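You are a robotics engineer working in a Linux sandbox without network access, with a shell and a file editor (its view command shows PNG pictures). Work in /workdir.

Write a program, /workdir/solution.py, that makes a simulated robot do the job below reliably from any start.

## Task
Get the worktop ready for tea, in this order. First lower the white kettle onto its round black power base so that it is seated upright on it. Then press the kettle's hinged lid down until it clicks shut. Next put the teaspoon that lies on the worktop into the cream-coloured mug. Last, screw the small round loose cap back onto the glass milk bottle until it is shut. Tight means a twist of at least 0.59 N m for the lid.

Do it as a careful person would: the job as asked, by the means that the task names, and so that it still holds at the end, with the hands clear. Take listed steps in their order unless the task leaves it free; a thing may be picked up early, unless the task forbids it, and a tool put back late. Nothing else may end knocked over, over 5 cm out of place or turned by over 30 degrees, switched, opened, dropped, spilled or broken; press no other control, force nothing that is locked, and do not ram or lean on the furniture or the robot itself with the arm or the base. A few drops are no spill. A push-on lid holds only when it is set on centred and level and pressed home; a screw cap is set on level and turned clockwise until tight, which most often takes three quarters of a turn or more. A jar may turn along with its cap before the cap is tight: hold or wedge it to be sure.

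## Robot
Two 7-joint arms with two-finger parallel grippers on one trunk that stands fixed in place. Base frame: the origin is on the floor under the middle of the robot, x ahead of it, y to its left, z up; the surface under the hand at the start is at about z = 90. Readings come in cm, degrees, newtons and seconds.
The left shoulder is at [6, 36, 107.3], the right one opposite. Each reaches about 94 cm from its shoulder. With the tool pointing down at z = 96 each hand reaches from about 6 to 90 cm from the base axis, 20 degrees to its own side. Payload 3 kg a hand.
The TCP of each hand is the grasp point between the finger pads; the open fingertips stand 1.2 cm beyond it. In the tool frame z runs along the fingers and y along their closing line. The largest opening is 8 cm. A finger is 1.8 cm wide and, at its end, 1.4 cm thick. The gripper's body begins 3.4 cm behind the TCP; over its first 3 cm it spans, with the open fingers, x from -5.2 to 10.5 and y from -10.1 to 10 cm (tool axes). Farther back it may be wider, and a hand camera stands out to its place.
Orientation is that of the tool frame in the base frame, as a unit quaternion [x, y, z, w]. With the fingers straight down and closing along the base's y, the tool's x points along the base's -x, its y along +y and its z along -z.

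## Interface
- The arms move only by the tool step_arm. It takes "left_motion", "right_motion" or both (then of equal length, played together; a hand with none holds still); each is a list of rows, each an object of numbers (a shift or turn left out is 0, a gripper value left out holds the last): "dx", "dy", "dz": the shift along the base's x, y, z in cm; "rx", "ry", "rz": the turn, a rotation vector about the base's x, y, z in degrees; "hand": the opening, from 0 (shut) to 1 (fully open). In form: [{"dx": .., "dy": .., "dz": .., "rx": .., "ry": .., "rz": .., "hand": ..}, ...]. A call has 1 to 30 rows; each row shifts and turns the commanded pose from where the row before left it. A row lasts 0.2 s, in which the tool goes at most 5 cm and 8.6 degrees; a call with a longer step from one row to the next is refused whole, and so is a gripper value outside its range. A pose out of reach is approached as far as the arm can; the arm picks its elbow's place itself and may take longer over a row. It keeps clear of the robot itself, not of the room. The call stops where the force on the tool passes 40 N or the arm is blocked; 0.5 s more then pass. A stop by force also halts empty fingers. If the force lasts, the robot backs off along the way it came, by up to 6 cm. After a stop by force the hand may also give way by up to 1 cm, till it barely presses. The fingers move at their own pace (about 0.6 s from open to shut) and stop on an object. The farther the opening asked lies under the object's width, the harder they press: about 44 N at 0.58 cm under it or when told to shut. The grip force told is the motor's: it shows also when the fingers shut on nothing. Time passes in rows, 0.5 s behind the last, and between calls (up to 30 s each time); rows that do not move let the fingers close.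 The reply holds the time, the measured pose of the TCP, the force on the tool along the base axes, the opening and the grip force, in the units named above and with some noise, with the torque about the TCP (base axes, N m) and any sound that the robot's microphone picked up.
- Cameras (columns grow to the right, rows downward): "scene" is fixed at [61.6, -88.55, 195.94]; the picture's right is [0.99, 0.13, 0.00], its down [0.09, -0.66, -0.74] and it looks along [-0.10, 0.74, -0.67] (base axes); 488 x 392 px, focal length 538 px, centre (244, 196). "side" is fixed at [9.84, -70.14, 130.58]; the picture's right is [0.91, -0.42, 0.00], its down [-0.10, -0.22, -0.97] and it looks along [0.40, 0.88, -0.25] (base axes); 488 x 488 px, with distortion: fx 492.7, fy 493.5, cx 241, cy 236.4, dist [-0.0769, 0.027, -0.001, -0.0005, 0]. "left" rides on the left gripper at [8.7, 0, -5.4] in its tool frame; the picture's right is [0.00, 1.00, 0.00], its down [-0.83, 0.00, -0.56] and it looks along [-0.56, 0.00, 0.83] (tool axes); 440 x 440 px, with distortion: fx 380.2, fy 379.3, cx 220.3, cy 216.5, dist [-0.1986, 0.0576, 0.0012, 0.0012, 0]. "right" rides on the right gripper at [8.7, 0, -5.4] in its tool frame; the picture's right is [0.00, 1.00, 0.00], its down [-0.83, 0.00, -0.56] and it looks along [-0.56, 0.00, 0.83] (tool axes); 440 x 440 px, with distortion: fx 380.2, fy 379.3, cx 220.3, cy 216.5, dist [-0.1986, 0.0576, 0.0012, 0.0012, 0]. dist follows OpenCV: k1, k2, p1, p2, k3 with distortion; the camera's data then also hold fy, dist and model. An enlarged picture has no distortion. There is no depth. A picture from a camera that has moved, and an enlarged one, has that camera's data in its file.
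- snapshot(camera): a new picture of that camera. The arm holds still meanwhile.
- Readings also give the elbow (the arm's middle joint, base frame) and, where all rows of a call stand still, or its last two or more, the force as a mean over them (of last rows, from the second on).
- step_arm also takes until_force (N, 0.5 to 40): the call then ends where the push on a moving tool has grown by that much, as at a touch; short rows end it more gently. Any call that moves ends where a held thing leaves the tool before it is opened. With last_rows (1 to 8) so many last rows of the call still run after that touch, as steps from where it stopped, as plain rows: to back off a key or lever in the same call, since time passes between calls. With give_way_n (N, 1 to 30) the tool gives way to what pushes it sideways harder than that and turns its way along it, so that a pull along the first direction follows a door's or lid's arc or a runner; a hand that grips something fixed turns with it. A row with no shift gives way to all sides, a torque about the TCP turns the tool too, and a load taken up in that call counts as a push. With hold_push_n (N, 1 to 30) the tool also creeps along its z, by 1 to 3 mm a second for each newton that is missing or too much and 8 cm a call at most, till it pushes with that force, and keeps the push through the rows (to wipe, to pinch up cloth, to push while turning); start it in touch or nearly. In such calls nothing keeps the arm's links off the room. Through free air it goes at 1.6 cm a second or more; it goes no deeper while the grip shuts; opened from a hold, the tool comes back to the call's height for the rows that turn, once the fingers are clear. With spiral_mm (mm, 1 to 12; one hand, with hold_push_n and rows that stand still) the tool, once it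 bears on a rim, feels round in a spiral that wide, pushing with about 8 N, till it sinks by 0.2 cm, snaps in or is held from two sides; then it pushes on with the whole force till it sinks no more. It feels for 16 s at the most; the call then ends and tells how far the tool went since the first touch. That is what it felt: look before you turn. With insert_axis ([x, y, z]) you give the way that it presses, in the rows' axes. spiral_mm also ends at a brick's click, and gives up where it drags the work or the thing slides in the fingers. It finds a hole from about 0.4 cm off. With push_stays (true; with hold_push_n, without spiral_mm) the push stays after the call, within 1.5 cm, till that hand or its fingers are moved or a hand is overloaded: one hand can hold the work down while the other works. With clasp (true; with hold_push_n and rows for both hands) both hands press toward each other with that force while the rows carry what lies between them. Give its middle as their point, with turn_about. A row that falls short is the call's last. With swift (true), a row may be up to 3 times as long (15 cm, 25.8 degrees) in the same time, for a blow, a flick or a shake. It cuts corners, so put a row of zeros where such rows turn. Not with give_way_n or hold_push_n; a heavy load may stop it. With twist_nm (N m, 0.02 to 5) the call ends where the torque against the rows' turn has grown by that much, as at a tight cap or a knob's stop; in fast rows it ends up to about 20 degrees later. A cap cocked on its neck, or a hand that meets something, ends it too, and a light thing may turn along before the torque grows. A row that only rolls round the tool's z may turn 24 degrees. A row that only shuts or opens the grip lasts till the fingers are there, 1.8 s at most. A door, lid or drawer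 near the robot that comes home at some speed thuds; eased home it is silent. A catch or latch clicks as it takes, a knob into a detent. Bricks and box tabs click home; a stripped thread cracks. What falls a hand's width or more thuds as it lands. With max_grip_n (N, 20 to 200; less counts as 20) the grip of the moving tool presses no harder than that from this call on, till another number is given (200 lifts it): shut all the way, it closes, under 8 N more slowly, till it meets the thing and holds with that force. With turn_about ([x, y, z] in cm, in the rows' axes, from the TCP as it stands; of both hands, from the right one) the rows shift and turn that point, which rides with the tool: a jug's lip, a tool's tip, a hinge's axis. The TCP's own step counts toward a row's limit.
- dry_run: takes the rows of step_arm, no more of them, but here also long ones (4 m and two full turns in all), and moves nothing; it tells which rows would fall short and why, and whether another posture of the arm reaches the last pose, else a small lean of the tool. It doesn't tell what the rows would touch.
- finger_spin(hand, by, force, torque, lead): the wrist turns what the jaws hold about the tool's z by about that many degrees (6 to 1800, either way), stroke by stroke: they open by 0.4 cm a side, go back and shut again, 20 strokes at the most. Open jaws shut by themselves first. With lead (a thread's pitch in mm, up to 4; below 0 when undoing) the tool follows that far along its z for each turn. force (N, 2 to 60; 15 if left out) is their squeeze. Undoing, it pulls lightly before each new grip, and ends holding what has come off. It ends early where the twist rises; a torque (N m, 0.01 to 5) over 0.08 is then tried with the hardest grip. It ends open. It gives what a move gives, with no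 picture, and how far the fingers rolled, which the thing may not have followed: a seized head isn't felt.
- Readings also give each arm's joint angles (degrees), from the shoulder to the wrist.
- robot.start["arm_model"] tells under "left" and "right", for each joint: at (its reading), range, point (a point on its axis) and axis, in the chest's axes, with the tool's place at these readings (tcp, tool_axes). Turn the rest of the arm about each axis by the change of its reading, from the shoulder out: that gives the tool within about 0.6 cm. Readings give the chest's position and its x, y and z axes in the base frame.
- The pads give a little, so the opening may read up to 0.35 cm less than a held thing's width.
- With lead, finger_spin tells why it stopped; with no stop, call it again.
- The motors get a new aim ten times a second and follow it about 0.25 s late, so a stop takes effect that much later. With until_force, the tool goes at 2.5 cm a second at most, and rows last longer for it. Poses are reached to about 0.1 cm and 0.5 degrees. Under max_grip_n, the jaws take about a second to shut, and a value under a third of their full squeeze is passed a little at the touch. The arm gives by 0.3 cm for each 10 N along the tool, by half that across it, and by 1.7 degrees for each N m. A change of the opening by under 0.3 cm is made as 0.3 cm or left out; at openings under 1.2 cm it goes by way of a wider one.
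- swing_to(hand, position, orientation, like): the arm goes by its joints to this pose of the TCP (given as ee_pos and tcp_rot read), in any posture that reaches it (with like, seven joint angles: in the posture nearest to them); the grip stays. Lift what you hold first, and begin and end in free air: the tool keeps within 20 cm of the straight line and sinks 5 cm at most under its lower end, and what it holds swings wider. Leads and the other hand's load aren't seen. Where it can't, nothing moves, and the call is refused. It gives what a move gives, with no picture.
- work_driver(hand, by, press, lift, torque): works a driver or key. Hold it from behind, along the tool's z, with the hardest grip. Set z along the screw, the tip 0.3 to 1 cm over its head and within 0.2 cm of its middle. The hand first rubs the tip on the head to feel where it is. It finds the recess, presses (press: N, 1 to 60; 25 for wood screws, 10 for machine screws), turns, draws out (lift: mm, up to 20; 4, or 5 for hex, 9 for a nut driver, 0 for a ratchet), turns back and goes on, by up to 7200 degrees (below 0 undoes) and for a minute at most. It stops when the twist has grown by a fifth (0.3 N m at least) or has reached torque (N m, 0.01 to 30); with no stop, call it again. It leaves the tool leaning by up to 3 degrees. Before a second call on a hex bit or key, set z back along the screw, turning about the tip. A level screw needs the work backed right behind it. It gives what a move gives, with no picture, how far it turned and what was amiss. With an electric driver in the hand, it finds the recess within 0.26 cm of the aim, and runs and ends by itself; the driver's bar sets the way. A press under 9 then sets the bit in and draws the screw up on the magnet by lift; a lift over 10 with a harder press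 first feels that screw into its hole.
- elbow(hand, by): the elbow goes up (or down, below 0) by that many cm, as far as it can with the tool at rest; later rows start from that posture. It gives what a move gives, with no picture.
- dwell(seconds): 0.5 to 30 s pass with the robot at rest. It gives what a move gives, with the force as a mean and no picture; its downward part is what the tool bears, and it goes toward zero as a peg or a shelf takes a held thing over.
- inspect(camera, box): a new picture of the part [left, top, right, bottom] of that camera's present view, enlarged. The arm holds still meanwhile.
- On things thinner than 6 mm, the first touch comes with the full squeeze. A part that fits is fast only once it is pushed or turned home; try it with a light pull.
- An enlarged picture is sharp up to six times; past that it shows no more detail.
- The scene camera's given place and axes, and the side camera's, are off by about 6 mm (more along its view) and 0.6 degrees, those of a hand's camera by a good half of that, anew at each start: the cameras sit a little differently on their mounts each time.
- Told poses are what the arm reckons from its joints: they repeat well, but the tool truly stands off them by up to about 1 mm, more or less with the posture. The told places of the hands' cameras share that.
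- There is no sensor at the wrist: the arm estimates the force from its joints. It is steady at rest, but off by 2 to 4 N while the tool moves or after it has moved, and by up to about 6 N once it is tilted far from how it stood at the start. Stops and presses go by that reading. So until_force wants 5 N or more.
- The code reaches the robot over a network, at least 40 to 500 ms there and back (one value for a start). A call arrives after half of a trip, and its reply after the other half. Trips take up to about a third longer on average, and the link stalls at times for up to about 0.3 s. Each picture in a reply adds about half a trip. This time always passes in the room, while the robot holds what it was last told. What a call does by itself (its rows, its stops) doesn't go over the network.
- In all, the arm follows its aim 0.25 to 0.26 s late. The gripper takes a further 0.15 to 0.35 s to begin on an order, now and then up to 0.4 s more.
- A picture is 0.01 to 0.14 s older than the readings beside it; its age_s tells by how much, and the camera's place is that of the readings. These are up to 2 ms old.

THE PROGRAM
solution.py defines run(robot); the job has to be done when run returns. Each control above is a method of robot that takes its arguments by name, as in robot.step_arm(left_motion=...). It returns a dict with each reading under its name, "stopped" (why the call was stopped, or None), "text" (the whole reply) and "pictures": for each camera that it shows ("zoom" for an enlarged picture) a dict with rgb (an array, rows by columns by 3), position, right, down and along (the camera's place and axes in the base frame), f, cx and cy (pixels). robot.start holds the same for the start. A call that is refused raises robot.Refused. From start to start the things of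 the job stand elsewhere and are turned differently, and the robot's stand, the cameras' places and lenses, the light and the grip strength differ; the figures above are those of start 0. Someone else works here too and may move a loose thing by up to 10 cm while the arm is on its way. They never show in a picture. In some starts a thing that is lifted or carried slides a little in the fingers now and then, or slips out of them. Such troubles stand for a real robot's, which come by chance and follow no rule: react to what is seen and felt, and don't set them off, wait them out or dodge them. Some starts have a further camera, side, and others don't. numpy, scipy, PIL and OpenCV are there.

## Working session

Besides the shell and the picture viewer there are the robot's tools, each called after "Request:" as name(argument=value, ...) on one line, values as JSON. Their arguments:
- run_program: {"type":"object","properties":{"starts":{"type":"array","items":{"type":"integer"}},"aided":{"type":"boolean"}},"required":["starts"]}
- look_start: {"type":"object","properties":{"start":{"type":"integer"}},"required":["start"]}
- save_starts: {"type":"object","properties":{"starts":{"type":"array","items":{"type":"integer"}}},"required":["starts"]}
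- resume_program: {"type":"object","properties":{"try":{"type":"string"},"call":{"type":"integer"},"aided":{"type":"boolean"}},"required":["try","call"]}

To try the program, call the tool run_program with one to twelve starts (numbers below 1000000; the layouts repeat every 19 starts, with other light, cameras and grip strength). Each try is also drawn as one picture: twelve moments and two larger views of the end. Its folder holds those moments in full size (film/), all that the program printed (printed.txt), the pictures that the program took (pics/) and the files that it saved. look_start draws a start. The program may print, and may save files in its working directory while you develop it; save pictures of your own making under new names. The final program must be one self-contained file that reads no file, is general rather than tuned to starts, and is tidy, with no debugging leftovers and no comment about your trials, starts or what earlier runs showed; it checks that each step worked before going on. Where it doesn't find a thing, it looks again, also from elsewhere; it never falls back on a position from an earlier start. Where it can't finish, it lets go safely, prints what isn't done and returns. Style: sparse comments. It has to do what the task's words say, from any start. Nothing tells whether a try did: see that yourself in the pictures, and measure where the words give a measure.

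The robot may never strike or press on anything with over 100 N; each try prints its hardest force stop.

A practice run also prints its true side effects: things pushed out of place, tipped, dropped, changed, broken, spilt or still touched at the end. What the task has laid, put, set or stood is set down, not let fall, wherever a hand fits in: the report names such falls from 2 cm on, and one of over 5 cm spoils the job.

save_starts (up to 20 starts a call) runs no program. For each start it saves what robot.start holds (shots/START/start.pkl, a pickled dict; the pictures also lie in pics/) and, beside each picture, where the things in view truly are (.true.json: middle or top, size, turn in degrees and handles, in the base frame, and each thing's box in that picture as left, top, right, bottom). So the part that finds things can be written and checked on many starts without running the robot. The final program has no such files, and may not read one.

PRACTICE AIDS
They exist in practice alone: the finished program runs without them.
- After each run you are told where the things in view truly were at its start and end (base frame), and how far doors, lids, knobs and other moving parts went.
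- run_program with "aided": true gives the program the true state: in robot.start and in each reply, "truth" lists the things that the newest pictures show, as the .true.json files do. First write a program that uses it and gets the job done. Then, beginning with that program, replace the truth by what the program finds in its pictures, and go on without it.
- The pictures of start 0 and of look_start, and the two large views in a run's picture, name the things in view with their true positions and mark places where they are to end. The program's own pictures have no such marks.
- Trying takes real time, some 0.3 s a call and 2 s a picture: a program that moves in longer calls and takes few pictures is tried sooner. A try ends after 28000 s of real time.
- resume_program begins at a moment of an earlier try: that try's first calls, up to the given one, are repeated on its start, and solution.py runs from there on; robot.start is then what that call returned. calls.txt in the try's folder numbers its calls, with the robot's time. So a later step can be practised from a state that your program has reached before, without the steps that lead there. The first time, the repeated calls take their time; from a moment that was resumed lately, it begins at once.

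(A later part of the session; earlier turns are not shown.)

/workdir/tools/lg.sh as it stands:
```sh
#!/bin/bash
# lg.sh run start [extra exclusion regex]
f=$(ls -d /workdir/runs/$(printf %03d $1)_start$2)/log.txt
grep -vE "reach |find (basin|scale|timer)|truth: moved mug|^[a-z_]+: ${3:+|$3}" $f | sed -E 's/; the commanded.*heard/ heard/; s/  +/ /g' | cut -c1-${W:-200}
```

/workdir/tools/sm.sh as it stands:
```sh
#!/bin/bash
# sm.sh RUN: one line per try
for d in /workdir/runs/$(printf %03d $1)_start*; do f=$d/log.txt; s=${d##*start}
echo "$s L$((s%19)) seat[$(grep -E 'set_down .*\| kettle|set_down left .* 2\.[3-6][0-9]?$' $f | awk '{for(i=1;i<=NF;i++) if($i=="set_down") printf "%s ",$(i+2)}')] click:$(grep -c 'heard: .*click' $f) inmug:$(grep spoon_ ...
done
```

Request:
run_program(starts=[2010,2011,2012,2013,2014,2015,2016,2017,2018,2019])

```text
start 2010: the program ran to its end; ended at 555 s after 306 calls; force stops 0; side effects: none; picture: runs/053_start2010/film.png
truly, at the start (base frame, cm): kettle middle [13.9, 70.7, 99.8], turned 20.0 degrees; kettle base top [47.0, 103.3, 91.7], turned -161.0 degrees; kettle lid middle [15.9, 71.6, 115.6], turned to 81.8 degrees (shut 0.0, open 82.0); teaspoon middle [45.0, 33.6, 90.7], turned -143.0 degrees; mug middle [38.4, 48.0, 94.7], turned -147.0 degrees; glass milk bottle middle [63.1, 50.4, 99.4], turned -143.0 degrees
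truly, at the end (base frame, cm): kettle middle [49.3, 101.3, 101.4], turned -42.0 degrees; kettle base top [47.0, 103.3, 91.7], turned -161.0 degrees; kettle lid middle [47.2, 103.2, 111.5], turned to -0.0 degrees (shut 0.0, open 82.0); teaspoon middle [40.5, 47.1, 97.0], turned 106.0 degrees; mug middle [38.4, 48.0, 94.7], turned -147.0 degrees; glass milk bottle middle [63.0, 50.4, 99.4], turned -143.0 degrees
truly, parts that move: kettle lid turns from 0 (shut) to 82 (open) degrees: 81.8 at the start, -0 to 82 on the way, -0 at the end; kettle switch turns from 0 (shut) to 14 (open) degrees: 0 at the start, 0 to 0 on the way, 0 at the end; dial turns from 0 (shut) to 355 (open) degrees: 0 at the start, 0 to 0 on the way, 0 at the end; kitchen scale tare button slides from 0 (shut) to 2 (open) mm: -0 at the start, -0 to -0 on the way, -0 at the end; top drawer slides from 0 (shut) to 475 (open) mm: 0 at the start, 0 to 0 on the way, 0 at the end; second drawer slides from 0 (shut) to 475 (open) mm: 0 at the start, 0 to 0 on the way, 0 at the end; dishwasher power button slides from 0 (shut) to 2 (open) mm: -0 at the start, -0 to -0 on the way, -0 at the end; dishwasher program dial turns from 0 (shut) to 240 (open) degrees: 0 at the start, 0 to 0 on the way, 0 at the end
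All done.

start 2011: the program ran to its end; ended at 834 s after 435 calls; force stops 0; side effects: none; picture: runs/053_start2011/film.png
truly, at the start (base frame, cm): kettle middle [44.4, 37.2, 99.8], turned 43.0 degrees; kettle base top [83.7, 36.5, 91.7], turned 176.0 degrees; kettle lid middle [45.9, 38.7, 115.6], turned to 81.8 degrees (shut 0.0, open 82.0); teaspoon middle [42.4, -10.1, 90.7], turned 4.0 degrees; mug middle [39.8, 4.0, 94.7], turned -152.0 degrees; glass milk bottle middle [65.9, -9.5, 99.4], turned -168.0 degrees; kettle switch middle [52.8, 31.8, 92.2], turned to 0.0 degrees (shut 0.0, open 14.0); dial middle [64.0, 48.0, 94.8], turned to 0.0 degrees (shut 0.0, open 355.0)
truly, at the end (base frame, cm): kettle middle [84.3, 33.6, 101.4], turned -85.0 degrees; kettle base top [83.7, 36.5, 91.7], turned 176.0 degrees; kettle lid middle [84.1, 36.4, 111.5], turned to -0.0 degrees (shut 0.0, open 82.0); teaspoon middle [40.3, 3.2, 97.0], turned 56.0 degrees; mug middle [39.8, 4.0, 94.7], turned -152.0 degrees; glass milk bottle middle [66.5, -9.7, 99.4], turned -172.0 degrees
truly, parts that move: kettle lid turns from 0 (shut) to 82 (open) degrees: 81.8 at the start, -0 to 82 on the way, -0 at the end; kettle switch turns from 0 (shut) to 14 (open) degrees: 0 at the start, 0 to 0 on the way, 0 at the end; dial turns from 0 (shut) to 355 (open) degrees: 0 at the start, 0 to 0 on the way, 0 at the end; kitchen scale tare button slides from 0 (shut) to 2 (open) mm: -0 at the start, -0 to -0 on the way, -0 at the end; top drawer slides from 0 (shut) to 475 (open) mm: 0 at the start, 0 to 0 on the way, 0 at the end; second drawer slides from 0 (shut) to 475 (open) mm: 0 at the start, 0 to 0 on the way, 0 at the end; left crockery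 cupboard door turns from 0 (shut) to 108 (open) degrees: 0 at the start, 0 to 0 on the way, 0 at the end
cap_bottle: the bottle slid in the fingers
cap_bottle: the bottle slid in the fingers
cap_bottle: the cap does not come free
All done.

start 2012: the program ran to its end; ended at 612 s after 364 calls; force stops 0; side effects: none; picture: runs/053_start2012/film.png
truly, at the start (base frame, cm): kettle middle [43.4, 36.3, 99.8], turned -4.0 degrees; kettle base top [94.5, 41.4, 91.7], turned 133.0 degrees; kettle lid middle [45.6, 36.2, 115.6], turned to 81.8 degrees (shut 0.0, open 82.0); teaspoon middle [44.8, -7.4, 90.7], turned 48.0 degrees; mug middle [46.3, 6.6, 94.7], turned 77.0 degrees; glass milk bottle middle [69.9, -4.6, 99.4], turned -118.0 degrees; crockery cupboard light button middle [78.4, -3.0, 140.6], slid to -0.0 (shut 0.0, open 0.2); lid middle [50.0, -17.0, 90.6], turned -90.0 degrees
truly, at the end (base frame, cm): kettle middle [94.5, 38.4, 101.4], turned -89.0 degrees; kettle base top [94.5, 41.4, 91.7], turned 133.0 degrees; kettle lid middle [94.5, 41.2, 111.5], turned to -0.0 degrees (shut 0.0, open 82.0); teaspoon middle [44.6, 3.4, 97.0], turned 53.0 degrees; mug middle [46.3, 6.6, 94.7], turned 77.0 degrees; glass milk bottle middle [69.8, -4.8, 99.4], turned -124.0 degrees
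truly, parts that move: kettle lid turns from 0 (shut) to 82 (open) degrees: 81.8 at the start, -0 to 82 on the way, -0 at the end; crockery cupboard light button slides from 0 (shut) to 2 (open) mm: -0 at the start, -0 to -0 on the way, -0 at the end; kitchen scale tare button slides from 0 (shut) to 2 (open) mm: -0 at the start, -0 to -0 on the way, -0 at the end; kettle switch turns from 0 (shut) to 14 (open) degrees: 0 at the start, 0 to 0 on the way, 0 at the end; dial turns from 0 (shut) to 355 (open) degrees: 0 at the start, 0 to 0 on the way, 0 at the end; top drawer slides from 0 (shut) to 475 (open) mm: 0 at the start, 0 to 0 on the way, 0 at the end; second drawer slides from 0 (shut) to 475 (open) mm: 0 at the start, 0 to 0 on the way, 0 at the end; third drawer slides from 0 (shut) to 475 (open) mm: 0 at the start, 0 to 0 on the way, 0 at the end
return_bottle: the bottle slid in the fingers
All done.

start 2013: the program ran to its end; ended at 562 s after 328 calls; force stops 0; side effects: none; picture: runs/053_start2013/film.png
truly, at the start (base frame, cm): kettle middle [49.7, 35.4, 99.8], turned -90.0 degrees; kettle base top [95.4, 52.1, 91.7], turned 37.0 degrees; kettle lid middle [49.8, 33.2, 115.6], turned to 81.8 degrees (shut 0.0, open 82.0); teaspoon middle [72.3, 2.1, 90.7], turned 45.0 degrees; mug middle [64.9, 36.1, 94.7], turned 97.0 degrees; glass milk bottle middle [45.1, 8.0, 99.4], turned 86.0 degrees; lid middle [55.0, -12.0, 90.6], turned -90.0 degrees; kettle switch middle [40.0, 33.0, 92.2], turned to 0.0 degrees (shut 0.0, open 14.0); dial middle [69.0, 53.0, 94.8], turned to 0.0 degrees (shut 0.0, open 355.0)
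truly, at the end (base frame, cm): kettle middle [94.6, 48.1, 101.9], turned -88.0 degrees; kettle base top [96.1, 51.3, 91.7], turned 37.0 degrees; kettle lid middle [93.7, 50.1, 112.1], turned to -0.0 degrees (shut 0.0, open 82.0); teaspoon middle [66.3, 32.2, 97.1], turned 139.0 degrees; mug middle [64.9, 35.8, 94.7], turned 90.0 degrees; glass milk bottle middle [45.0, 8.0, 99.4], turned 82.0 degrees; lid middle [45.0, 8.0, 108.6], turned 15.0 degrees
truly, parts that move: kettle lid turns from 0 (shut) to 82 (open) degrees: 81.8 at the start, -0 to 82 on the way, -0 at the end; kettle switch turns from 0 (shut) to 14 (open) degrees: 0 at the start, 0 to 0 on the way, -0 at the end; dial turns from 0 (shut) to 355 (open) degrees: 0 at the start, 0 to 0 on the way, 0 at the end; kitchen scale tare button slides from 0 (shut) to 2 (open) mm: -0 at the start, -0 to -0 on the way, -0 at the end; top drawer slides from 0 (shut) to 475 (open) mm: 0 at the start, 0 to 0 on the way, 0 at the end; second drawer slides from 0 (shut) to 475 (open) mm: 0 at the start, 0 to 0 on the way, 0 at the end; third drawer slides from 0 (shut) to 475 (open) mm: 0 at the start, 0 to 0 on the way, 0 at the end
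put_spoon: the left hand does not hold the spoon
put_spoon: the left hand did not get where it should: stopped in row 3 (left hand): the force on the
Not done: get the cord out from under the kettle

start 2014: the program ran to its end; ended at 745 s after 406 calls; force stops 0; side effects: none; picture: runs/053_start2014/film.png
truly, at the start (base frame, cm): kettle middle [48.3, 34.6, 99.8], turned 114.0 degrees; kettle base top [85.2, 36.8, 91.7], turned 149.0 degrees; kettle lid middle [47.4, 36.5, 115.6], turned to 81.8 degrees (shut 0.0, open 82.0); teaspoon middle [44.7, -17.2, 90.7], turned -94.0 degrees; mug middle [41.9, 8.4, 94.7], turned -83.0 degrees; glass milk bottle middle [71.6, 1.5, 99.4], turned 88.0 degrees; crockery cupboard light button middle [83.4, -3.0, 140.6], slid to -0.0 (shut 0.0, open 0.2); kettle switch middle [56.2, 40.6, 92.2], turned to 0.0 degrees (shut 0.0, open 14.0)
truly, at the end (base frame, cm): kettle middle [84.7, 33.7, 101.4], turned -95.0 degrees; kettle base top [85.2, 36.8, 91.7], turned 149.0 degrees; kettle lid middle [85.0, 36.4, 111.5], turned to -0.0 degrees (shut 0.0, open 82.0); teaspoon middle [40.4, 11.7, 97.0], turned -46.0 degrees; mug middle [41.9, 8.5, 94.7], turned -83.0 degrees; glass milk bottle middle [71.7, 1.6, 99.4], turned 85.0 degrees
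truly, parts that move: kettle lid turns from 0 (shut) to 82 (open) degrees: 81.8 at the start, -0 to 82 on the way, -0 at the end; crockery cupboard light button slides from 0 (shut) to 2 (open) mm: -0 at the start, -0 to -0 on the way, -0 at the end; kettle switch turns from 0 (shut) to 14 (open) degrees: 0 at the start, 0 to 0 on the way, 0 at the end; kitchen scale tare button slides from 0 (shut) to 2 (open) mm: -0 at the start, -0 to -0 on the way, -0 at the end; dial turns from 0 (shut) to 355 (open) degrees: 0 at the start, 0 to 0 on the way, 0 at the end; left crockery cupboard door turns from 0 (shut) to 108 (open) degrees: 0 at the start, 0 to 0 on the way, 0 at the end; top drawer slides from 0 (shut) to 475 (open) mm: 0 at the start, 0 to 0 on the way, 0 at the end; second drawer slides from 0 (shut) to 475 (open) mm: 0 at the start, 0 to 0 on the way, 0 at the end
return_bottle: the bottle slid in the fingers
return_bottle: the bottle slid in the fingers
All done.

start 2015: the program ran to its end; ended at 994 s after 482 calls; force stops 0; side effects: none; picture: runs/053_start2015/film.png
truly, at the start (base frame, cm): kettle middle [52.7, 31.8, 99.8], turned 100.0 degrees; kettle base top [97.9, 49.1, 91.7], turned -25.0 degrees; kettle lid middle [52.3, 33.9, 115.6], turned to 81.8 degrees (shut 0.0, open 82.0); teaspoon middle [47.6, -24.5, 90.7], turned 154.0 degrees; mug middle [62.2, 1.0, 94.7], turned -101.0 degrees; glass milk bottle middle [75.0, -2.8, 99.4], turned -171.0 degrees; kettle switch middle [61.8, 35.9, 92.2], turned to 0.0 degrees (shut 0.0, open 14.0); crockery cupboard light button middle [83.4, 2.0, 140.6], slid to -0.0 (shut 0.0, open 0.2); dial middle [69.0, 53.0, 94.8], turned to 0.0 degrees (shut 0.0, open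 355.0); kitchen scale tare button middle [66.9, 14.5, 91.9], slid to -0.0 (shut 0.0, open 0.2)
truly, at the end (base frame, cm): kettle middle [98.1, 45.9, 101.4], turned -91.0 degrees; kettle base top [97.9, 49.1, 91.7], turned -25.0 degrees; kettle lid middle [98.3, 48.7, 111.5], turned to -0.0 degrees (shut 0.0, open 82.0); teaspoon middle [63.8, 3.8, 96.8], turned -142.0 degrees; mug middle [62.2, 1.0, 94.7], turned -101.0 degrees; glass milk bottle middle [75.0, -3.0, 99.4], turned -167.0 degrees
truly, parts that move: kettle lid turns from 0 (shut) to 82 (open) degrees: 81.8 at the start, -0 to 82 on the way, -0 at the end; kettle switch turns from 0 (shut) to 14 (open) degrees: 0 at the start, 0 to 0 on the way, 0 at the end; crockery cupboard light button slides from 0 (shut) to 2 (open) mm: -0 at the start, -0 to -0 on the way, -0 at the end; dial turns from 0 (shut) to 355 (open) degrees: 0 at the start, 0 to 0 on the way, 0 at the end; kitchen scale tare button slides from 0 (shut) to 2 (open) mm: -0 at the start, -0 to -0 on the way, -0 at the end; top drawer slides from 0 (shut) to 475 (open) mm: 0 at the start, 0 to 0 on the way, 0 at the end; second drawer slides from 0 (shut) to 475 (open) mm: 0 at the start, 0 to 0 on the way, 0 at the end; third drawer slides from 0 (shut) to 475 (open) mm: 0 at the start, 0 to 0 on the way, 0 at the end
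cap_bottle: the bottle slid in the fingers
cap_bottle: the bottle slid in the fingers
cap_bottle: the bottle slid in the fingers
All done.

start 2016: the program ran to its end; ended at 976 s after 436 calls; force stops 0; side effects: none; picture: runs/053_start2016/film.png
truly, at the start (base frame, cm): kettle middle [42.5, 32.9, 99.8], turned 3.0 degrees; kettle base top [92.0, 57.0, 91.7], turned -136.0 degrees; kettle lid middle [44.7, 33.1, 115.6], turned to 81.8 degrees (shut 0.0, open 82.0); teaspoon middle [42.9, 2.0, 90.7], turned -35.0 degrees; mug middle [37.7, 16.4, 94.7], turned -118.0 degrees; glass milk bottle middle [65.6, 6.2, 99.4], turned 92.0 degrees; lid middle [50.0, -7.0, 90.6], turned -90.0 degrees
truly, at the end (base frame, cm): kettle middle [91.9, 53.9, 101.4], turned -88.0 degrees; kettle base top [92.0, 57.0, 91.7], turned -136.0 degrees; kettle lid middle [91.9, 56.7, 111.5], turned to -0.0 degrees (shut 0.0, open 82.0); teaspoon middle [37.1, 19.5, 97.0], turned -43.0 degrees; mug middle [37.6, 16.5, 94.7], turned -118.0 degrees; glass milk bottle middle [65.6, 6.3, 99.4], turned 88.0 degrees; lid middle [65.6, 6.3, 108.6], turned 31.0 degrees
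truly, parts that move: kettle lid turns from 0 (shut) to 82 (open) degrees: 81.8 at the start, -0 to 81.9 on the way, -0 at the end; dial turns from 0 (shut) to 355 (open) degrees: 0 at the start, 0 to 0 on the way, 0 at the end; kettle switch turns from 0 (shut) to 14 (open) degrees: 0 at the start, 0 to 0 on the way, 0 at the end; kitchen scale tare button slides from 0 (shut) to 2 (open) mm: -0 at the start, -0 to -0 on the way, -0 at the end; top drawer slides from 0 (shut) to 475 (open) mm: 0 at the start, 0 to 0 on the way, 0 at the end; left crockery cupboard door turns from 0 (shut) to 108 (open) degrees: 0 at the start, 0 to 0 on the way, 0 at the end
cap_bottle: the bottle slid in the fingers
cap_bottle: the bottle slid in the fingers
All done.

start 2017: the program ran to its end; ended at 885 s after 420 calls; force stops 0; side effects: none; picture: runs/053_start2017/film.png
truly, at the start (base frame, cm): kettle middle [51.8, 33.4, 99.8], turned 82.0 degrees; kettle base top [90.4, 42.6, 91.7], turned 175.0 degrees; kettle lid middle [52.0, 35.6, 115.6], turned to 81.8 degrees (shut 0.0, open 82.0); teaspoon middle [42.0, 3.8, 90.7], turned -53.0 degrees; mug middle [56.0, 10.2, 94.7], turned -90.0 degrees; glass milk bottle middle [73.2, -1.2, 99.4], turned -54.0 degrees
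truly, at the end (base frame, cm): kettle middle [90.3, 39.5, 101.4], turned -90.0 degrees; kettle lid middle [90.3, 42.3, 111.5], turned to -0.0 degrees (shut 0.0, open 82.0); teaspoon middle [55.2, 13.9, 97.0], turned -67.0 degrees; mug middle [56.0, 10.2, 94.7], turned -90.0 degrees; glass milk bottle middle [72.6, -0.9, 99.4], turned -48.0 degrees
truly, parts that move: kettle lid turns from 0 (shut) to 82 (open) degrees: 81.8 at the start, -0 to 82 on the way, -0 at the end; dial turns from 0 (shut) to 355 (open) degrees: 0 at the start, 0 to 0 on the way, 0 at the end; kettle switch turns from 0 (shut) to 14 (open) degrees: 0 at the start, 0 to 0 on the way, 0 at the end; kitchen scale tare button slides from 0 (shut) to 2 (open) mm: -0 at the start, -0 to -0 on the way, -0 at the end; top drawer slides from 0 (shut) to 475 (open) mm: 0 at the start, 0 to 0 on the way, 0 at the end; second drawer slides from 0 (shut) to 475 (open) mm: 0 at the start, 0 to 0 on the way, 0 at the end
seat_kettle: the kettle is no longer where it was
return_bottle: the bottle slid in the fingers
All done.

start 2018: the program ran to its end; ended at 764 s after 365 calls; force stops 0; side effects: none; picture: runs/053_start2018/film.png
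truly, at the start (base frame, cm): kettle middle [43.1, 32.4, 99.8], turned 38.0 degrees; kettle base top [89.4, 36.2, 91.7], turned -23.0 degrees; kettle lid middle [44.7, 33.8, 115.6], turned to 81.8 degrees (shut 0.0, open 82.0); teaspoon middle [39.8, -8.1, 90.7], turned -150.0 degrees; mug middle [48.3, 7.7, 94.7], turned 50.0 degrees; glass milk bottle middle [61.2, -4.5, 99.4], turned -58.0 degrees; crockery cupboard light button middle [78.4, -3.0, 140.6], slid to -0.0 (shut 0.0, open 0.2)
truly, at the end (base frame, cm): kettle middle [88.5, 33.0, 101.4], turned -104.0 degrees; kettle base top [89.4, 36.2, 91.7], turned -23.0 degrees; kettle lid middle [89.2, 35.7, 111.5], turned to -0.0 degrees (shut 0.0, open 82.0); teaspoon middle [46.9, 8.6, 97.0], turned -89.0 degrees; mug middle [48.1, 7.9, 94.7], turned 53.0 degrees; glass milk bottle middle [60.7, -4.7, 99.4], turned -58.0 degrees
truly, parts that move: kettle lid turns from 0 (shut) to 82 (open) degrees: 81.8 at the start, -0 to 82 on the way, -0 at the end; crockery cupboard light button slides from 0 (shut) to 2 (open) mm: -0 at the start, -0 to -0 on the way, -0 at the end; dial turns from 0 (shut) to 355 (open) degrees: 0 at the start, 0 to 0 on the way, 0 at the end; kettle switch turns from 0 (shut) to 14 (open) degrees: 0 at the start, 0 to 0 on the way, 0 at the end; kitchen scale tare button slides from 0 (shut) to 2 (open) mm: -0 at the start, -0 to -0 on the way, -0 at the end; top drawer slides from 0 (shut) to 475 (open) mm: 0 at the start, 0 to 0 on the way, 0 at the end; left crockery cupboard door turns from 0 (shut) to 108 (open) degrees: 0 at the start, 0 to 0 on the way, 0 at the end
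seat_kettle: the kettle is no longer where it was
All done.

start 2019: the program ran to its end; ended at 656 s after 339 calls; force stops 0; side effects: none; picture: runs/053_start2019/film.png
truly, at the start (base frame, cm): kettle middle [13.4, 77.2, 99.8], turned 130.0 degrees; kettle base top [57.1, 98.2, 91.7], turned 28.0 degrees; kettle lid middle [12.0, 78.9, 115.6], turned to 81.8 degrees (shut 0.0, open 82.0); teaspoon middle [56.7, 21.1, 90.7], turned 107.0 degrees; mug middle [41.2, 43.1, 94.7], turned 157.0 degrees; glass milk bottle middle [60.6, 58.9, 99.4], turned 63.0 degrees
truly, at the end (base frame, cm): kettle middle [58.6, 95.4, 101.4], turned -51.0 degrees; kettle base top [57.1, 98.2, 91.7], turned 28.0 degrees; kettle lid middle [56.9, 97.7, 111.5], turned to -0.0 degrees (shut 0.0, open 82.0); teaspoon middle [43.1, 40.4, 97.0], turned 102.0 degrees; mug middle [41.2, 43.1, 94.7], turned 157.0 degrees; glass milk bottle middle [60.9, 58.5, 99.4], turned 62.0 degrees
truly, parts that move: kettle lid turns from 0 (shut) to 82 (open) degrees: 81.8 at the start, -0 to 82 on the way, -0 at the end; dial turns from 0 (shut) to 355 (open) degrees: 0 at the start, 0 to 0 on the way, 0 at the end; kettle switch turns from 0 (shut) to 14 (open) degrees: 0 at the start, 0 to 0 on the way, 0 at the end; kitchen scale tare button slides from 0 (shut) to 2 (open) mm: -0 at the start, -0 to -0 on the way, -0 at the end; top drawer slides from 0 (shut) to 475 (open) mm: 0 at the start, 0 to 0 on the way, 0 at the end; second drawer slides from 0 (shut) to 475 (open) mm: 0 at the start, 0 to 0 on the way, 0 at the end; dishwasher program dial turns from 0 (shut) to 240 (open) degrees: 0 at the start, 0 to 0 on the way, 0 at the end; third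 drawer slides from 0 (shut) to 475 (open) mm: 0 at the start, 0 to 0 on the way, 0 at the end
All done.
```

```bash
cd /workdir && tools/sm.sh 53; W=260 tools/lg.sh 53 2013 'find|confirm' | cut -c1-260 | head -70
```

```text
2010 L15 seat[-0.13 ] click:1 inmug:0.50  screwed:0.86  n20  XXX:0 cpu 96 
2011 L16 seat[-0.24 ] click:1 inmug:0.56  screwed:0.92  n19  XXX:0 cpu 191 | the bottle slid in the fingers | the bottle slid in the fingers | the cap does not come free 
2012 L17 seat[-0.16 ] click:1 inmug:0.61  screwed:0.90  n20  XXX:0 cpu 110 | the bottle slid in the fingers 
2013 L18 seat[0.58 ] click:1 inmug:0.95  screwed:0.75  n25  XXX:0 cpu 104 | the left hand does not hold the spoon | the left hand did not get where it should: stopped in row  
2014 L0 seat[0.01 ] click:1 inmug:0.82  screwed:0.93  n19  XXX:0 cpu 145 | the bottle slid in the fingers | the bottle slid in the fingers 
2015 L1 seat[-0.19 ] click:1 inmug:0.85  screwed:0.91  n22  XXX:0 cpu 231 | the bottle slid in the fingers | the bottle slid in the fingers | the bottle slid in the fingers 
2016 L2 seat[-0.09 ] click:1 inmug:0.83  screwed:0.83  n25  XXX:0 cpu 188 | the bottle slid in the fingers | the bottle slid in the fingers 
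2017 L3 seat[-0.23 ] click:1 inmug:0.86  screwed:0.82  n25  XXX:0 cpu 177 | the kettle is no longer where it was | the bottle slid in the fingers 
2018 L4 seat[-0.24 ] click:1 inmug:0.96  screwed:0.79  n17  XXX:0 cpu 160 | the kettle is no longer where it was 
2019 L5 seat[0.50 -0.15 ] click:1 inmug:0.37 0.33  screwed:0.89  n22  XXX:0 cpu 118 
[ 6.7 #7 p3] room [109.4 61.4 90. ] -0.4270422048691766
[ 6.7 #7 p3] ===== seat_kettle
[ 39.8 #24 p8] surveyed; room [109.66 61.41 90. ] -0.045070341448627704 None
[ 47.2 #30 p10] cord 47 nearest 1.1 True
[ 47.2 #30 p10] carry kettle left from [49.5 38.61 90. ] yaw [-90. -89.] to [95.37 52.32 91.7 ] entry [0. 0.] lifts [1 1 8 8 8 8 8 8 8 4 4 4] open 4.6
[ 73.2 #40 p12] grip left 2.48 37.3 [ 49.52 29.7 107.89]
[114.9 #79 p25] set_down left 0.58 [-2.1, 0.6, -4.9] [-0.44, 0.09, -0.4] 2.48
[121.2 #82 p25] legs [1.4 w2.48 s0.98 d0.0 p0.0 a0] [1.2 w2.48 s0.96 d0.0 p0.0 a0] [4.9 w2.48 s0.93 d0.0 p0.0 a0] [7.8 w2.48 s0.93 d0.0 p0.0 a0] [7.8 w2.48 s0.92 d0.1 p0.0 a0] [7.8 w2.48 s0.92 d0.1 p0.0 a0] [7.8 w2.48 s0.96 d0.0 p0.0 a0] [7.8 w2.48 s0.96 d0.0 
[129.8 #89 p27] ===== shut_lid
[133.0 #90 p27] grip left 0.0 29.2 [ 76.52 52.21 141.07]
[139.3 #92 p27] step_arm stopped: heard: click
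[143.7 #96 p28] lid marked 0.71
[149.3 #98 p28] step_arm stopped: stopped in row 14 (left hand): the force on the tool changed by as much as was asked heard: None
[150.2 #99 p28] ===== put_spoon
[183.5 #118 p33] surveyed; room [109.46 61.61 90. ] -0.23605627315890212 None
[212.3 #132 p36] set_down left -0.14 [-0.3, 1.4, 1.1] [-0.07, 0.15, 0.04] 3.0
[214.8 #134 p36] grip left 0.0 29.3 [69.83 -0.34 91.52]
[221.3 #136 p36] TROUBLE the left hand does not hold the spoon
[221.3 #136 p36] ===== put_spoon
[257.3 #155 p41] surveyed; room [109.31 61.56 90. ] 0.09816910733407813 None
[293.6 #174 p44] step_arm stopped: stopped in row 3 (left hand): the force on the tool changed by as much as was asked heard: None
[297.1 #176 p44] TROUBLE the left hand did not get where it should: stopped in row 3 (left hand): the force on the tool changed by as much as was asked; the commanded pose now lies on the row's line, as far along as the tool got
[297.1 #176 p44] ===== put_spoon
[330.2 #195 p49] surveyed; room [109.36 61.71 90. ] -0.14056330730376496 None
[367.2 #213 p52] set_down left -0.12 [-0.4, 0.6, 1.8] [-0.16, -0.02, -0.06] 3.0
[369.5 #215 p52] grip left 0.63 37.7 [74.2 -3.53 91.39]
[379.2 #219 p53] spoon_in_hand 0.30 rolled False pitch 4 shift [0.2 0. 0. ] centre [ 65.49 33.84 109.49] None
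[385.4 #222 p54] spoon_in_hand 0.00 rolled False pitch 0 shift [-0.2 0. 0. ] centre [65.86 33.43 98.42] None
[388.1 #223 p54] set_down left 0.15 [-1.1, 2.0, 0.6] [-0.05, -0.09, 0.18] 0.61
[397.6 #229 p55] spoon_in_mug 0.95
[397.6 #229 p55] ===== cap_bottle
[428.4 #248 p60] surveyed; room [109.46 61.66 90. ] -0.14056330730376496 None
[467.3 #270 p64] grip right 7.0 37.6 [44.5 7.98 96.42]
[479.8 #276 p65] set_down left -0.13 [0.9, -0.3, 2.6] [0.02, 0.17, 0.17] 6.53
[482.2 #278 p65] grip left 4.26 38.0 [ 54.88 -12.02 91.32]
[483.2 #280 p66] streaks 0.029 tilt None
[492.4 #285 p67] cap_is_held [ 0.53 0.51 0.27 0.22 0.25 0.17 0.04 -0.04 -0.01] at [ 45.07 8.09 113.43 9.94]
[497.5 #287 p67] set_down left 0.36 [0.6, 0.7, -1.7] [-0.1, 0.16, -0.08] 4.26
[501.6 #290 p67] grip left 4.24 37.9 [ 45.02 8.07 109.73]
[537.8 #312 p67] grip left 4.24 37.8 [ 45.05 8.08 109.13]
[547.1 #320 p67] screwed 0.75 sweep 260 [ 45.17 8.02 109.16]
[547.1 #320 p67] twists 12 5 10 -10 4 17 6 6 6 2 2 9 1 17 7 7 59 68 58 58 66 71 81 76 59 59
[547.1 #320 p67] sides 3 1 0 1 3 2 2 3 1 3 2 2 2 1 1 1 3 1 1 1 1 1 2 3 3 2
[548.5 #321 p67] let go [-0.23, 0.36, 0.1] [1.8, 1.5, 1.5]
[555.1 #324 p67] ===== return_bottle
[555.1 #324 p67] ===== stand_clear
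Not done: get the cord out from under the kettle
[562.4 #328 p67] end; cpu 104
```

View /workdir/runs/053_start2013/film.png

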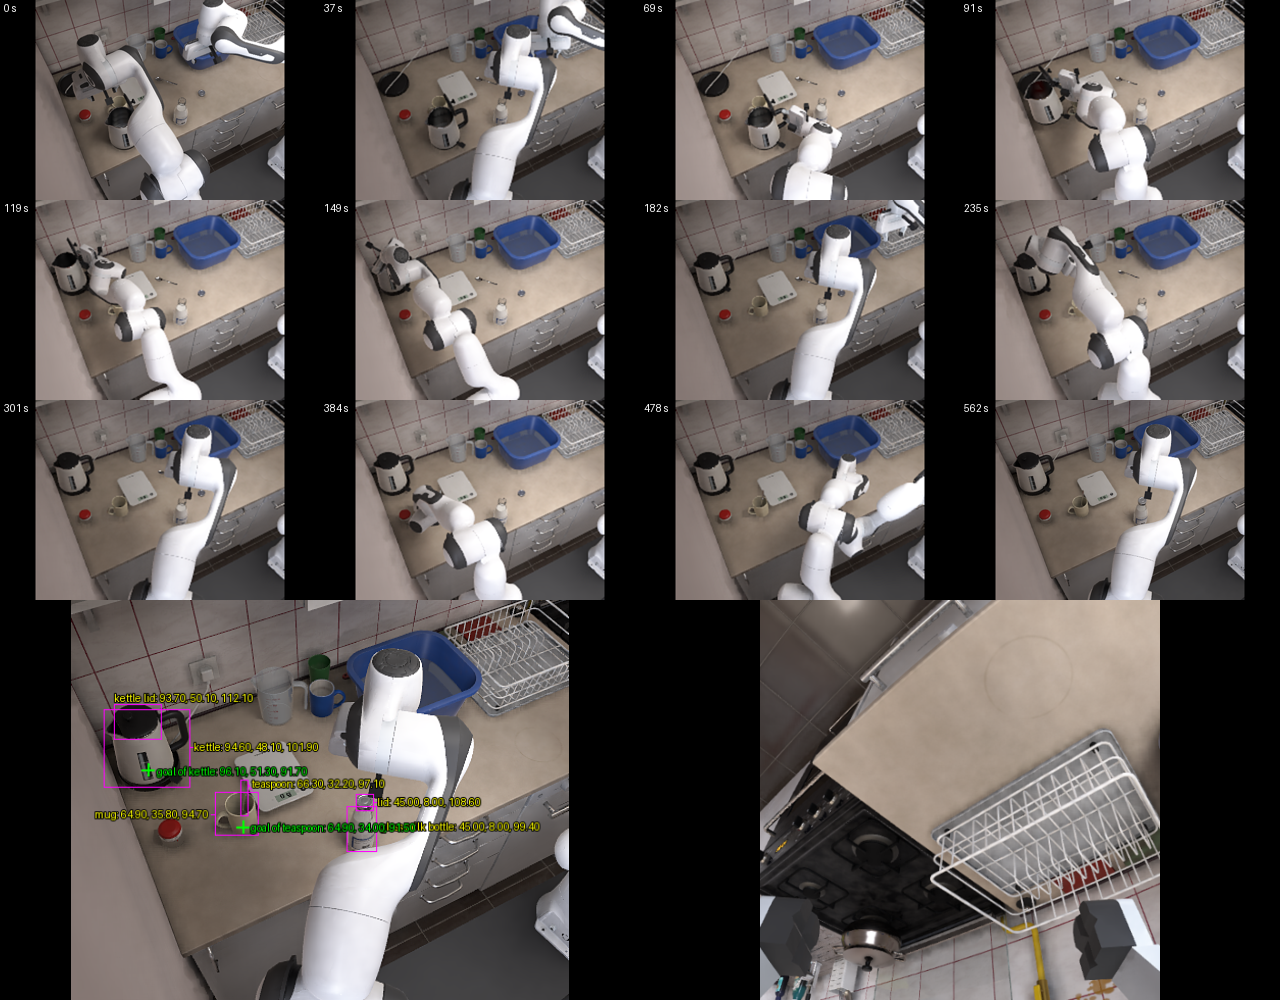

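```bash
cd /workdir && for s in 2011 2012 2014 2015 2016 2017; do echo "== $s"; grep -A6 -E "carry bottle" runs/053_start$s/log.txt | grep -E "carry bottle|legs|grip|set_down" | cut -c1-330; done; tools/sm.sh 45 | cut -c1-200
```

```text
== 2011
[297.2 #176 p43] carry bottle right from [65.77 -9.29 90.  ] yaw [-0. -0.] to [56.08 -1.69 90.  ] entry [0. 0.] lifts [1 1 1 1 1 1 1 1 1 1 1 1] open 7.0
[340.7 #186 p45] grip right 4.37 44.2 [ 65.92  -9.53 106.04]
[344.5 #189 p45] set_down right 1.31 [-3.1, -1.6, 1.1] [-0.03, -0.24, 0.55] 3.82
[352.0 #193 p45] legs [1.3 w3.86  LOOSE] [1.3 w3.82  LOOSE]
[397.9 #221 p52] carry bottle left from [65.94 -9.38 90.  ] yaw [-0. -0.] to [55.97 34.24 90.  ] entry [0. 0.] lifts [1 1 1 1 1 1 1 1 1 1 1 1] open 7.0
[432.3 #231 p54] grip left 4.37 44.0 [ 65.91  -9.57 106.06]
[449.6 #240 p54] set_down left 0.62 [0.2, 0.1, -3.0] [0.01, 0.22, 0.08] 4.06
[456.3 #243 p54] legs [1.2 w4.37 ] [1.4 w4.37 ] [1.3 w4.37 ] [1.4 w4.37 ] [1.3 w4.33 ] [1.3 w4.33 ] [1.3 w4.06  LOOSE] [1.3 w4.06  LOOSE]
[788.9 #410 p83] carry bottle left from [53.16 16.32 90.  ] yaw [-0. -0.] to [66.62 -9.76 90.  ] entry [0. 0.] lifts [1 1 1 1 1 1 1 1 1 1 1 1] open 7.0
[805.3 #419 p85] grip left 4.37 43.9 [ 53.28  16.27 106.03]
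[819.8 #427 p85] set_down left 0.23 [0.0, -0.8, -3.6] [0.23, 0.24, -0.23] 4.25
[826.5 #430 p85] legs [1.2 w4.37 ] [1.3 w4.37 ] [1.3 w4.37 ] [1.2 w4.37 ] [1.3 w4.25 ] [1.3 w4.25 ] [1.4 w4.25 ]
== 2012
[291.1 #181 p45] carry bottle right from [69.72 -4.77 90.  ] yaw [-0. -0.] to [38.1  -2.74 90.  ] entry [0. 0.] lifts [1 1 1 1 1 1 1 1 1 1 1 1] open 7.0
[333.6 #192 p47] grip right 4.38 48.1 [ 69.89  -4.58 106.  ]
[347.4 #200 p47] set_down right 0.21 [0.0, -1.2, -2.3] [0.01, 0.65, 0.03] 4.32
[353.5 #203 p47] legs [1.3 w4.35 ] [1.3 w4.35 ] [1.2 w4.35 ] [1.3 w4.35 ] [1.3 w4.35 ] [1.4 w4.32 ] [1.3 w4.32 ]
[500.4 #293 p58] carry bottle right from [38.88 -3.01 90.  ] yaw [-0. -0.] to [69.87 -4.38 90.  ] entry [0. 0.] lifts [1 1 1 1 1 1 1 1 1 1 1 1] open 7.0
[520.2 #305 p60] grip right 4.38 48.1 [ 38.99  -2.71 105.97]
[533.4 #313 p60] set_down right 0.35 [-1.1, -0.2, -7.6] [-0.14, 0.11, -0.02] 4.23
[539.7 #316 p60] legs [1.3 w4.26 ] [1.4 w4.26 ] [1.2 w4.26 ] [1.3 w4.26 ] [1.4 w4.26 ] [1.3 w4.23  LOOSE] [1.3 w4.23  LOOSE]
[577.1 #343 p66] carry bottle right from [64.38 -2.99 90.  ] yaw [-0. -0.] to [69.99 -4.57 90.  ] entry [0. 0.] lifts [1 1 1 1 1 1 1 1 1 1 1 1] open 7.0
[593.9 #353 p68] grip right 4.35 47.8 [ 64.58  -2.71 105.98]
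[600.5 #357 p68] set_down right 0.18 [-0.1, 1.0, -3.7] [-0.04, -0.09, -0.09] 4.29
[606.2 #360 p68] legs [1.3 w4.29 ] [1.2 w4.29 ] [1.4 w4.29 ]
== 2014
[355.8 #193 p44] carry bottle left from [71.62  1.65 90.  ] yaw [-0. -0.] to [51.68 23.73 90.  ] entry [0. 0.] lifts [1 1 1 1 1 1 1 1 1 1 1 1] open 7.0
[399.5 #203 p46] grip left 4.37 37.1 [ 71.66   1.5  106.07]
[417.8 #213 p46] set_down left -0.04 [1.0, -0.1, -3.9] [-0.12, 0.27, 0.11] 4.37
[423.0 #216 p46] legs [1.2 w4.37 ] [1.2 w4.37 ] [1.3 w4.37 ] [1.4 w4.37 ] [1.3 w4.37 ] [1.3 w4.37 ] [1.3 w4.37 ] [1.3 w4.37 ] [1.3 w4.37 ]
[573.3 #303 p57] carry bottle left from [51.4  23.86 90.  ] yaw [-0. -0.] to [72.39  0.85 90.  ] entry [0. 0.] lifts [1 1 1 1 1 1 1 1 1 1 1 1] open 7.0
[589.5 #312 p59] grip left 4.43 37.1 [ 51.61  23.8  106.  ]
[596.2 #316 p59] set_down left 0.55 [-3.3, -1.0, -4.4] [-0.08, 0.0, 0.43] 4.15
[603.5 #319 p59] legs [1.3 w4.43 ] [1.3 w4.15  LOOSE] [1.3 w4.15  LOOSE]
[638.7 #341 p65] carry bottle left from [51.52 18.98 90.  ] yaw [-0. -0.] to [71.89  1.83 90.  ] entry [0. 0.] lifts [1 1 1 1 1 1 1 4 4 4 4 4] open 7.0
[656.8 #351 p67] grip left 4.5 36.9 [ 51.64  18.96 105.98]
[666.5 #357 p67] set_down left 0.59 [-2.6, 0.7, -5.5] [-0.02, 0.12, 0.28] 4.15
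[673.1 #360 p67] legs [1.3 w4.50 ] [1.4 w4.50 ] [1.3 w4.50 ] [1.3 w4.15  LOOSE] [1.3 w4.15  LOOSE]
[707.4 #384 p73] carry bottle left from [57.67  5.56 90.  ] yaw [0. 0.] to [71.79  1.57 90.  ] entry [0. 0.] lifts [1 1 1 1 1 1 1 1 1 1 1 1] open 7.0
[723.0 #393 p75] grip left 4.37 36.9 [ 57.9    5.64 106.02]
[734.1 #399 p75] set_down left 0.02 [4.1, -1.7, -3.9] [-0.13, 0.28, 0.48] 4.37
[739.5 #402 p75] legs [1.2 w4.37 ] [1.4 w4.37 ] [1.2 w4.37 ] [1.3 w4.37 ] [1.3 w4.37 ]
== 2015
[401.9 #203 p48] carry bottle left from [75.04 -2.76 90.  ] yaw [-0. -0.] to [43.33  8.82 90.  ] entry [0. 0.] lifts [1 4 4 4 4 4 4 4 1 1 1 1] open 7.0
[445.8 #213 p50] grip left 4.38 51.4 [ 75.01  -2.88 105.96]
[450.2 #216 p50] set_down left 0.88 [2.5, 0.8, -5.5] [0.34, 0.13, -0.02] 4.02
[457.6 #219 p50] legs [1.4 w4.08  LOOSE] [1.2 w4.02  LOOSE]
[504.9 #248 p57] carry bottle left from [75.24 -3.49 90.  ] yaw [-0. -0.] to [56.56 14.18 90.  ] entry [0. 0.] lifts [1 1 1 4 4 4 4 4 4 4 4 4] open 7.0
[549.1 #258 p59] grip left 4.29 50.9 [ 75.15  -3.68 106.02]
[560.7 #264 p59] set_down left 0.32 [1.0, -0.4, -2.9] [0.23, 0.12, 0.06] 4.14
[567.3 #267 p59] legs [1.3 w4.18 ] [1.3 w4.18 ] [3.5 w4.14  LOOSE] [3.5 w4.14  LOOSE] [1.3 w4.14  LOOSE]
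[614.6 #296 p66] carry bottle left from [74.94  1.32 90.  ] yaw [-0. -0.] to [43.75  7.14 90.  ] entry [0. 0.] lifts [1 4 4 4 4 4 4 1 1 1 1 1] open 7.0
[657.0 #305 p68] grip left 4.38 50.5 [ 75.02   1.4  105.94]
[662.4 #308 p68] set_down left 0.80 [-1.7, -1.8, -4.7] [0.18, -0.19, 0.17] 3.97
[669.4 #311 p68] legs [1.1 w3.97  LOOSE] [1.5 w3.97  LOOSE]
[720.5 #340 p75] carry bottle left from [74.78  0.95 90.  ] yaw [-0. -0.] to [46.39  6.52 90.  ] entry [0. 0.] lifts [1 4 4 4 4 4 4 4 1 1 1 1] open 7.0
[759.2 #350 p77] grip left 4.3 51.2 [ 74.67   1.12 106.03]
[778.7 #360 p77] set_down left 0.20 [1.6, 2.0, -3.1] [0.32, 0.29, -0.18] 4.22
[785.0 #363 p77] legs [1.2 w4.29 ] [3.8 w4.27 ] [3.7 w4.26 ] [3.7 w4.26 ] [3.7 w4.24 ] [1.8 w4.24 ] [1.3 w4.24 ] [1.3 w4.22 ] [1.3 w4.22 ]
[933.6 #450 p88] carry bottle left from [45.98  6.28 90.  ] yaw [-0. -0.] to [74.84 -3.03 90.  ] entry [0. 0.] lifts [ 1  1  1  1  1  1 11 11 11 11  1  1] open 7.0
[950.8 #459 p90] grip left 4.3 50.7 [ 46.32   6.29 106.06]
[976.4 #472 p90] set_down left 0.02 [-2.4, -1.6, -4.7] [0.38, -0.17, 0.08] 4.29
[981.8 #475 p90] legs [1.3 w4.29 ] [1.3 w4.29 ] [1.3 w4.29 ] [1.3 w4.29 ] [2.3 w4.29 ] [7.4 w4.29 ] [11.0 w4.29 ] [11.0 w4.29 ] [9.5 w4.29 ] [4.6 w4.29 ] [1.3 w4.29 ] [1.2 w4.29 ]
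== 2016
[451.7 #208 p48] carry bottle right from [65.46  6.26 90.  ] yaw [-0. -0.] to [ 44.7  -24.83  90.  ] entry [0. 0.] lifts [1 1 1 1 1 1 1 1 1 1 1 1] open 7.0
[501.6 #219 p50] grip right 4.4 50.8 [ 65.64   6.28 105.96]
[507.9 #222 p50] set_down right 0.34 [2.8, -0.2, -6.2] [0.26, -0.08, 0.05] 4.22
[515.2 #225 p50] legs [1.3 w4.22  LOOSE] [1.3 w4.22  LOOSE]
[571.2 #255 p57] carry bottle right from [66.09  6.27 90.  ] yaw [-0. -0.] to [ 39.47 -28.59  90.  ] entry [0. 0.] lifts [1 1 1 4 4 4 4 4 1 1 1 1] open 7.0
[614.8 #266 p59] grip right 4.37 50.9 [ 66.05   6.27 105.99]
[620.8 #269 p59] set_down right 0.58 [3.2, 0.2, -6.1] [0.26, 0.17, 0.15] 4.11
[628.5 #272 p59] legs [1.3 w4.07  LOOSE] [1.3 w4.07  LOOSE]
[689.2 #304 p66] carry bottle left from [66.49  6.17 90.  ] yaw [-0. -0.] to [57.45  5.92 90.  ] entry [0. 0.] lifts [1 1 1 1 1 1 1 1 1 1 1 1] open 7.0
[729.9 #313 p68] grip left 4.33 50.8 [ 66.48   6.14 106.02]
[740.3 #318 p68] set_down left 0.03 [-0.4, -0.9, -4.9] [0.36, -0.23, 0.22] 4.33
[747.2 #321 p68] legs [1.2 w4.33 ] [1.4 w4.33 ] [1.3 w4.33 ] [1.2 w4.33 ]
[932.2 #415 p79] carry bottle left from [57.12  5.91 90.  ] yaw [-0. -0.] to [65.67  6.24 90.  ] entry [0. 0.] lifts [1 1 1 1 1 1 1 1 1 1 1 1] open 7.0
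[953.0 #425 p81] grip left 4.37 50.6 [ 57.41   5.81 105.95]
[961.5 #429 p81] set_down left 0.03 [-1.3, -2.0, -3.0] [0.12, 0.02, 0.05] 4.33
[968.3 #432 p81] legs [1.3 w4.37 ] [1.3 w4.33 ] [1.3 w4.33 ]
== 2017
[509.8 #236 p55] carry bottle left from [73.58 -1.23 90.  ] yaw [0. 0.] to [44.66  6.87 90.  ] entry [0. 0.] lifts [1 1 1 1 1 1 1 1 1 1 1 1] open 7.0
[554.9 #246 p57] grip left 4.28 43.0 [ 73.25  -1.14 106.08]
[573.1 #255 p57] set_down left 0.03 [1.0, 0.8, -2.2] [0.12, 0.24, -0.34] 4.28
[579.8 #258 p57] legs [1.2 w4.28 ] [1.3 w4.28 ] [1.3 w4.28 ] [1.3 w4.28 ] [1.3 w4.28 ] [1.3 w4.28 ] [1.3 w4.28 ] [1.3 w4.28 ]
[753.9 #352 p68] carry bottle left from [44.41  6.82 90.  ] yaw [0. 0.] to [73.39 -1.14 90.  ] entry [0. 0.] lifts [1 1 1 1 1 1 1 1 1 1 1 1] open 7.0
[774.1 #362 p70] grip left 4.31 42.9 [ 44.7    6.71 106.  ]
[782.2 #366 p70] set_down left 1.12 [1.1, 2.8, -0.3] [0.07, 0.02, -0.52] 3.88
[791.3 #370 p70] legs [1.3 w4.19 ] [1.2 w3.88  LOOSE] [1.3 w3.91  LOOSE]
[830.1 #393 p76] carry bottle left from [45.58  3.45 90.  ] yaw [-0. -0.] to [72.66 -0.81 90.  ] entry [0. 0.] lifts [1 1 1 1 1 1 1 1 1 1 1 1] open 7.0
[850.7 #403 p78] grip left 4.34 42.4 [ 45.84   3.17 106.01]
[867.0 #411 p78] set_down left -0.03 [1.1, -0.2, -4.7] [0.0, 0.03, -0.2] 4.34
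[872.7 #414 p78] legs [1.2 w4.34 ] [1.4 w4.34 ] [1.3 w4.34 ] [1.3 w4.34 ] [1.3 w4.34 ] [1.3 w4.34 ] [1.3 w4.34 ]
2000 L5 seat[0.11 0.00 ] click:1 inmug:0.07 0.09 0.10 0.08 0.13 0.08 0.18 0.09 0.12  screwed: n XXX:0 cpu 259 | the left hand did not get where it should: stopped in row  | the left arm left its way: 
2001 L6 seat[0.00 -0.11 ] click:1 inmug:1.12  screwed:0.83  n25  XXX:0 cpu 136 | the cap does not sit well in the fingers 
2002 L7 seat[-0.10 ] click:1 inmug:0.38  screwed:0.91  n21  XXX:0 cpu 79 
2003 L8 seat[0.29 0.52 -0.03 0.17 0.61 0.13 ] click:1 inmug:0.78  screwed:0.84  n19  XXX:0 cpu 247 | the kettle is no longer where it was | the kettle slid in the fingers | the base's recess is not to
2004 L9 seat[-0.09 ] click:1 inmug:0.33  screwed:0.92  n40  XXX:0 cpu 99 
2005 L10 seat[0.06 ] click:1 inmug:0.43  screwed:0.85  n54  XXX:0 cpu 146 | the bottle slid in the fingers 
2006 L11 seat[-0.12 ] click:1 inmug:1.13  screwed:0.88  n17  XXX:0 cpu 153 | swing_to was refused: it found no way there; nothing moved | swing_to was refused: it found no way there; nothing moved | s
2007 L12 seat[-0.11 ] click:1 inmug:0.61  screwed:0.92  n38  XXX:0 cpu 123 
2008 L13 seat[0.53 -0.14 ] click:1 inmug:0.34  screwed:0.85  n22  XXX:0 cpu 101 | the bottle slid in the fingers 
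2009 L14 seat[-0.17 ] click:1 inmug:0.51  screwed:0.80  n17  XXX:0 cpu 113 
```

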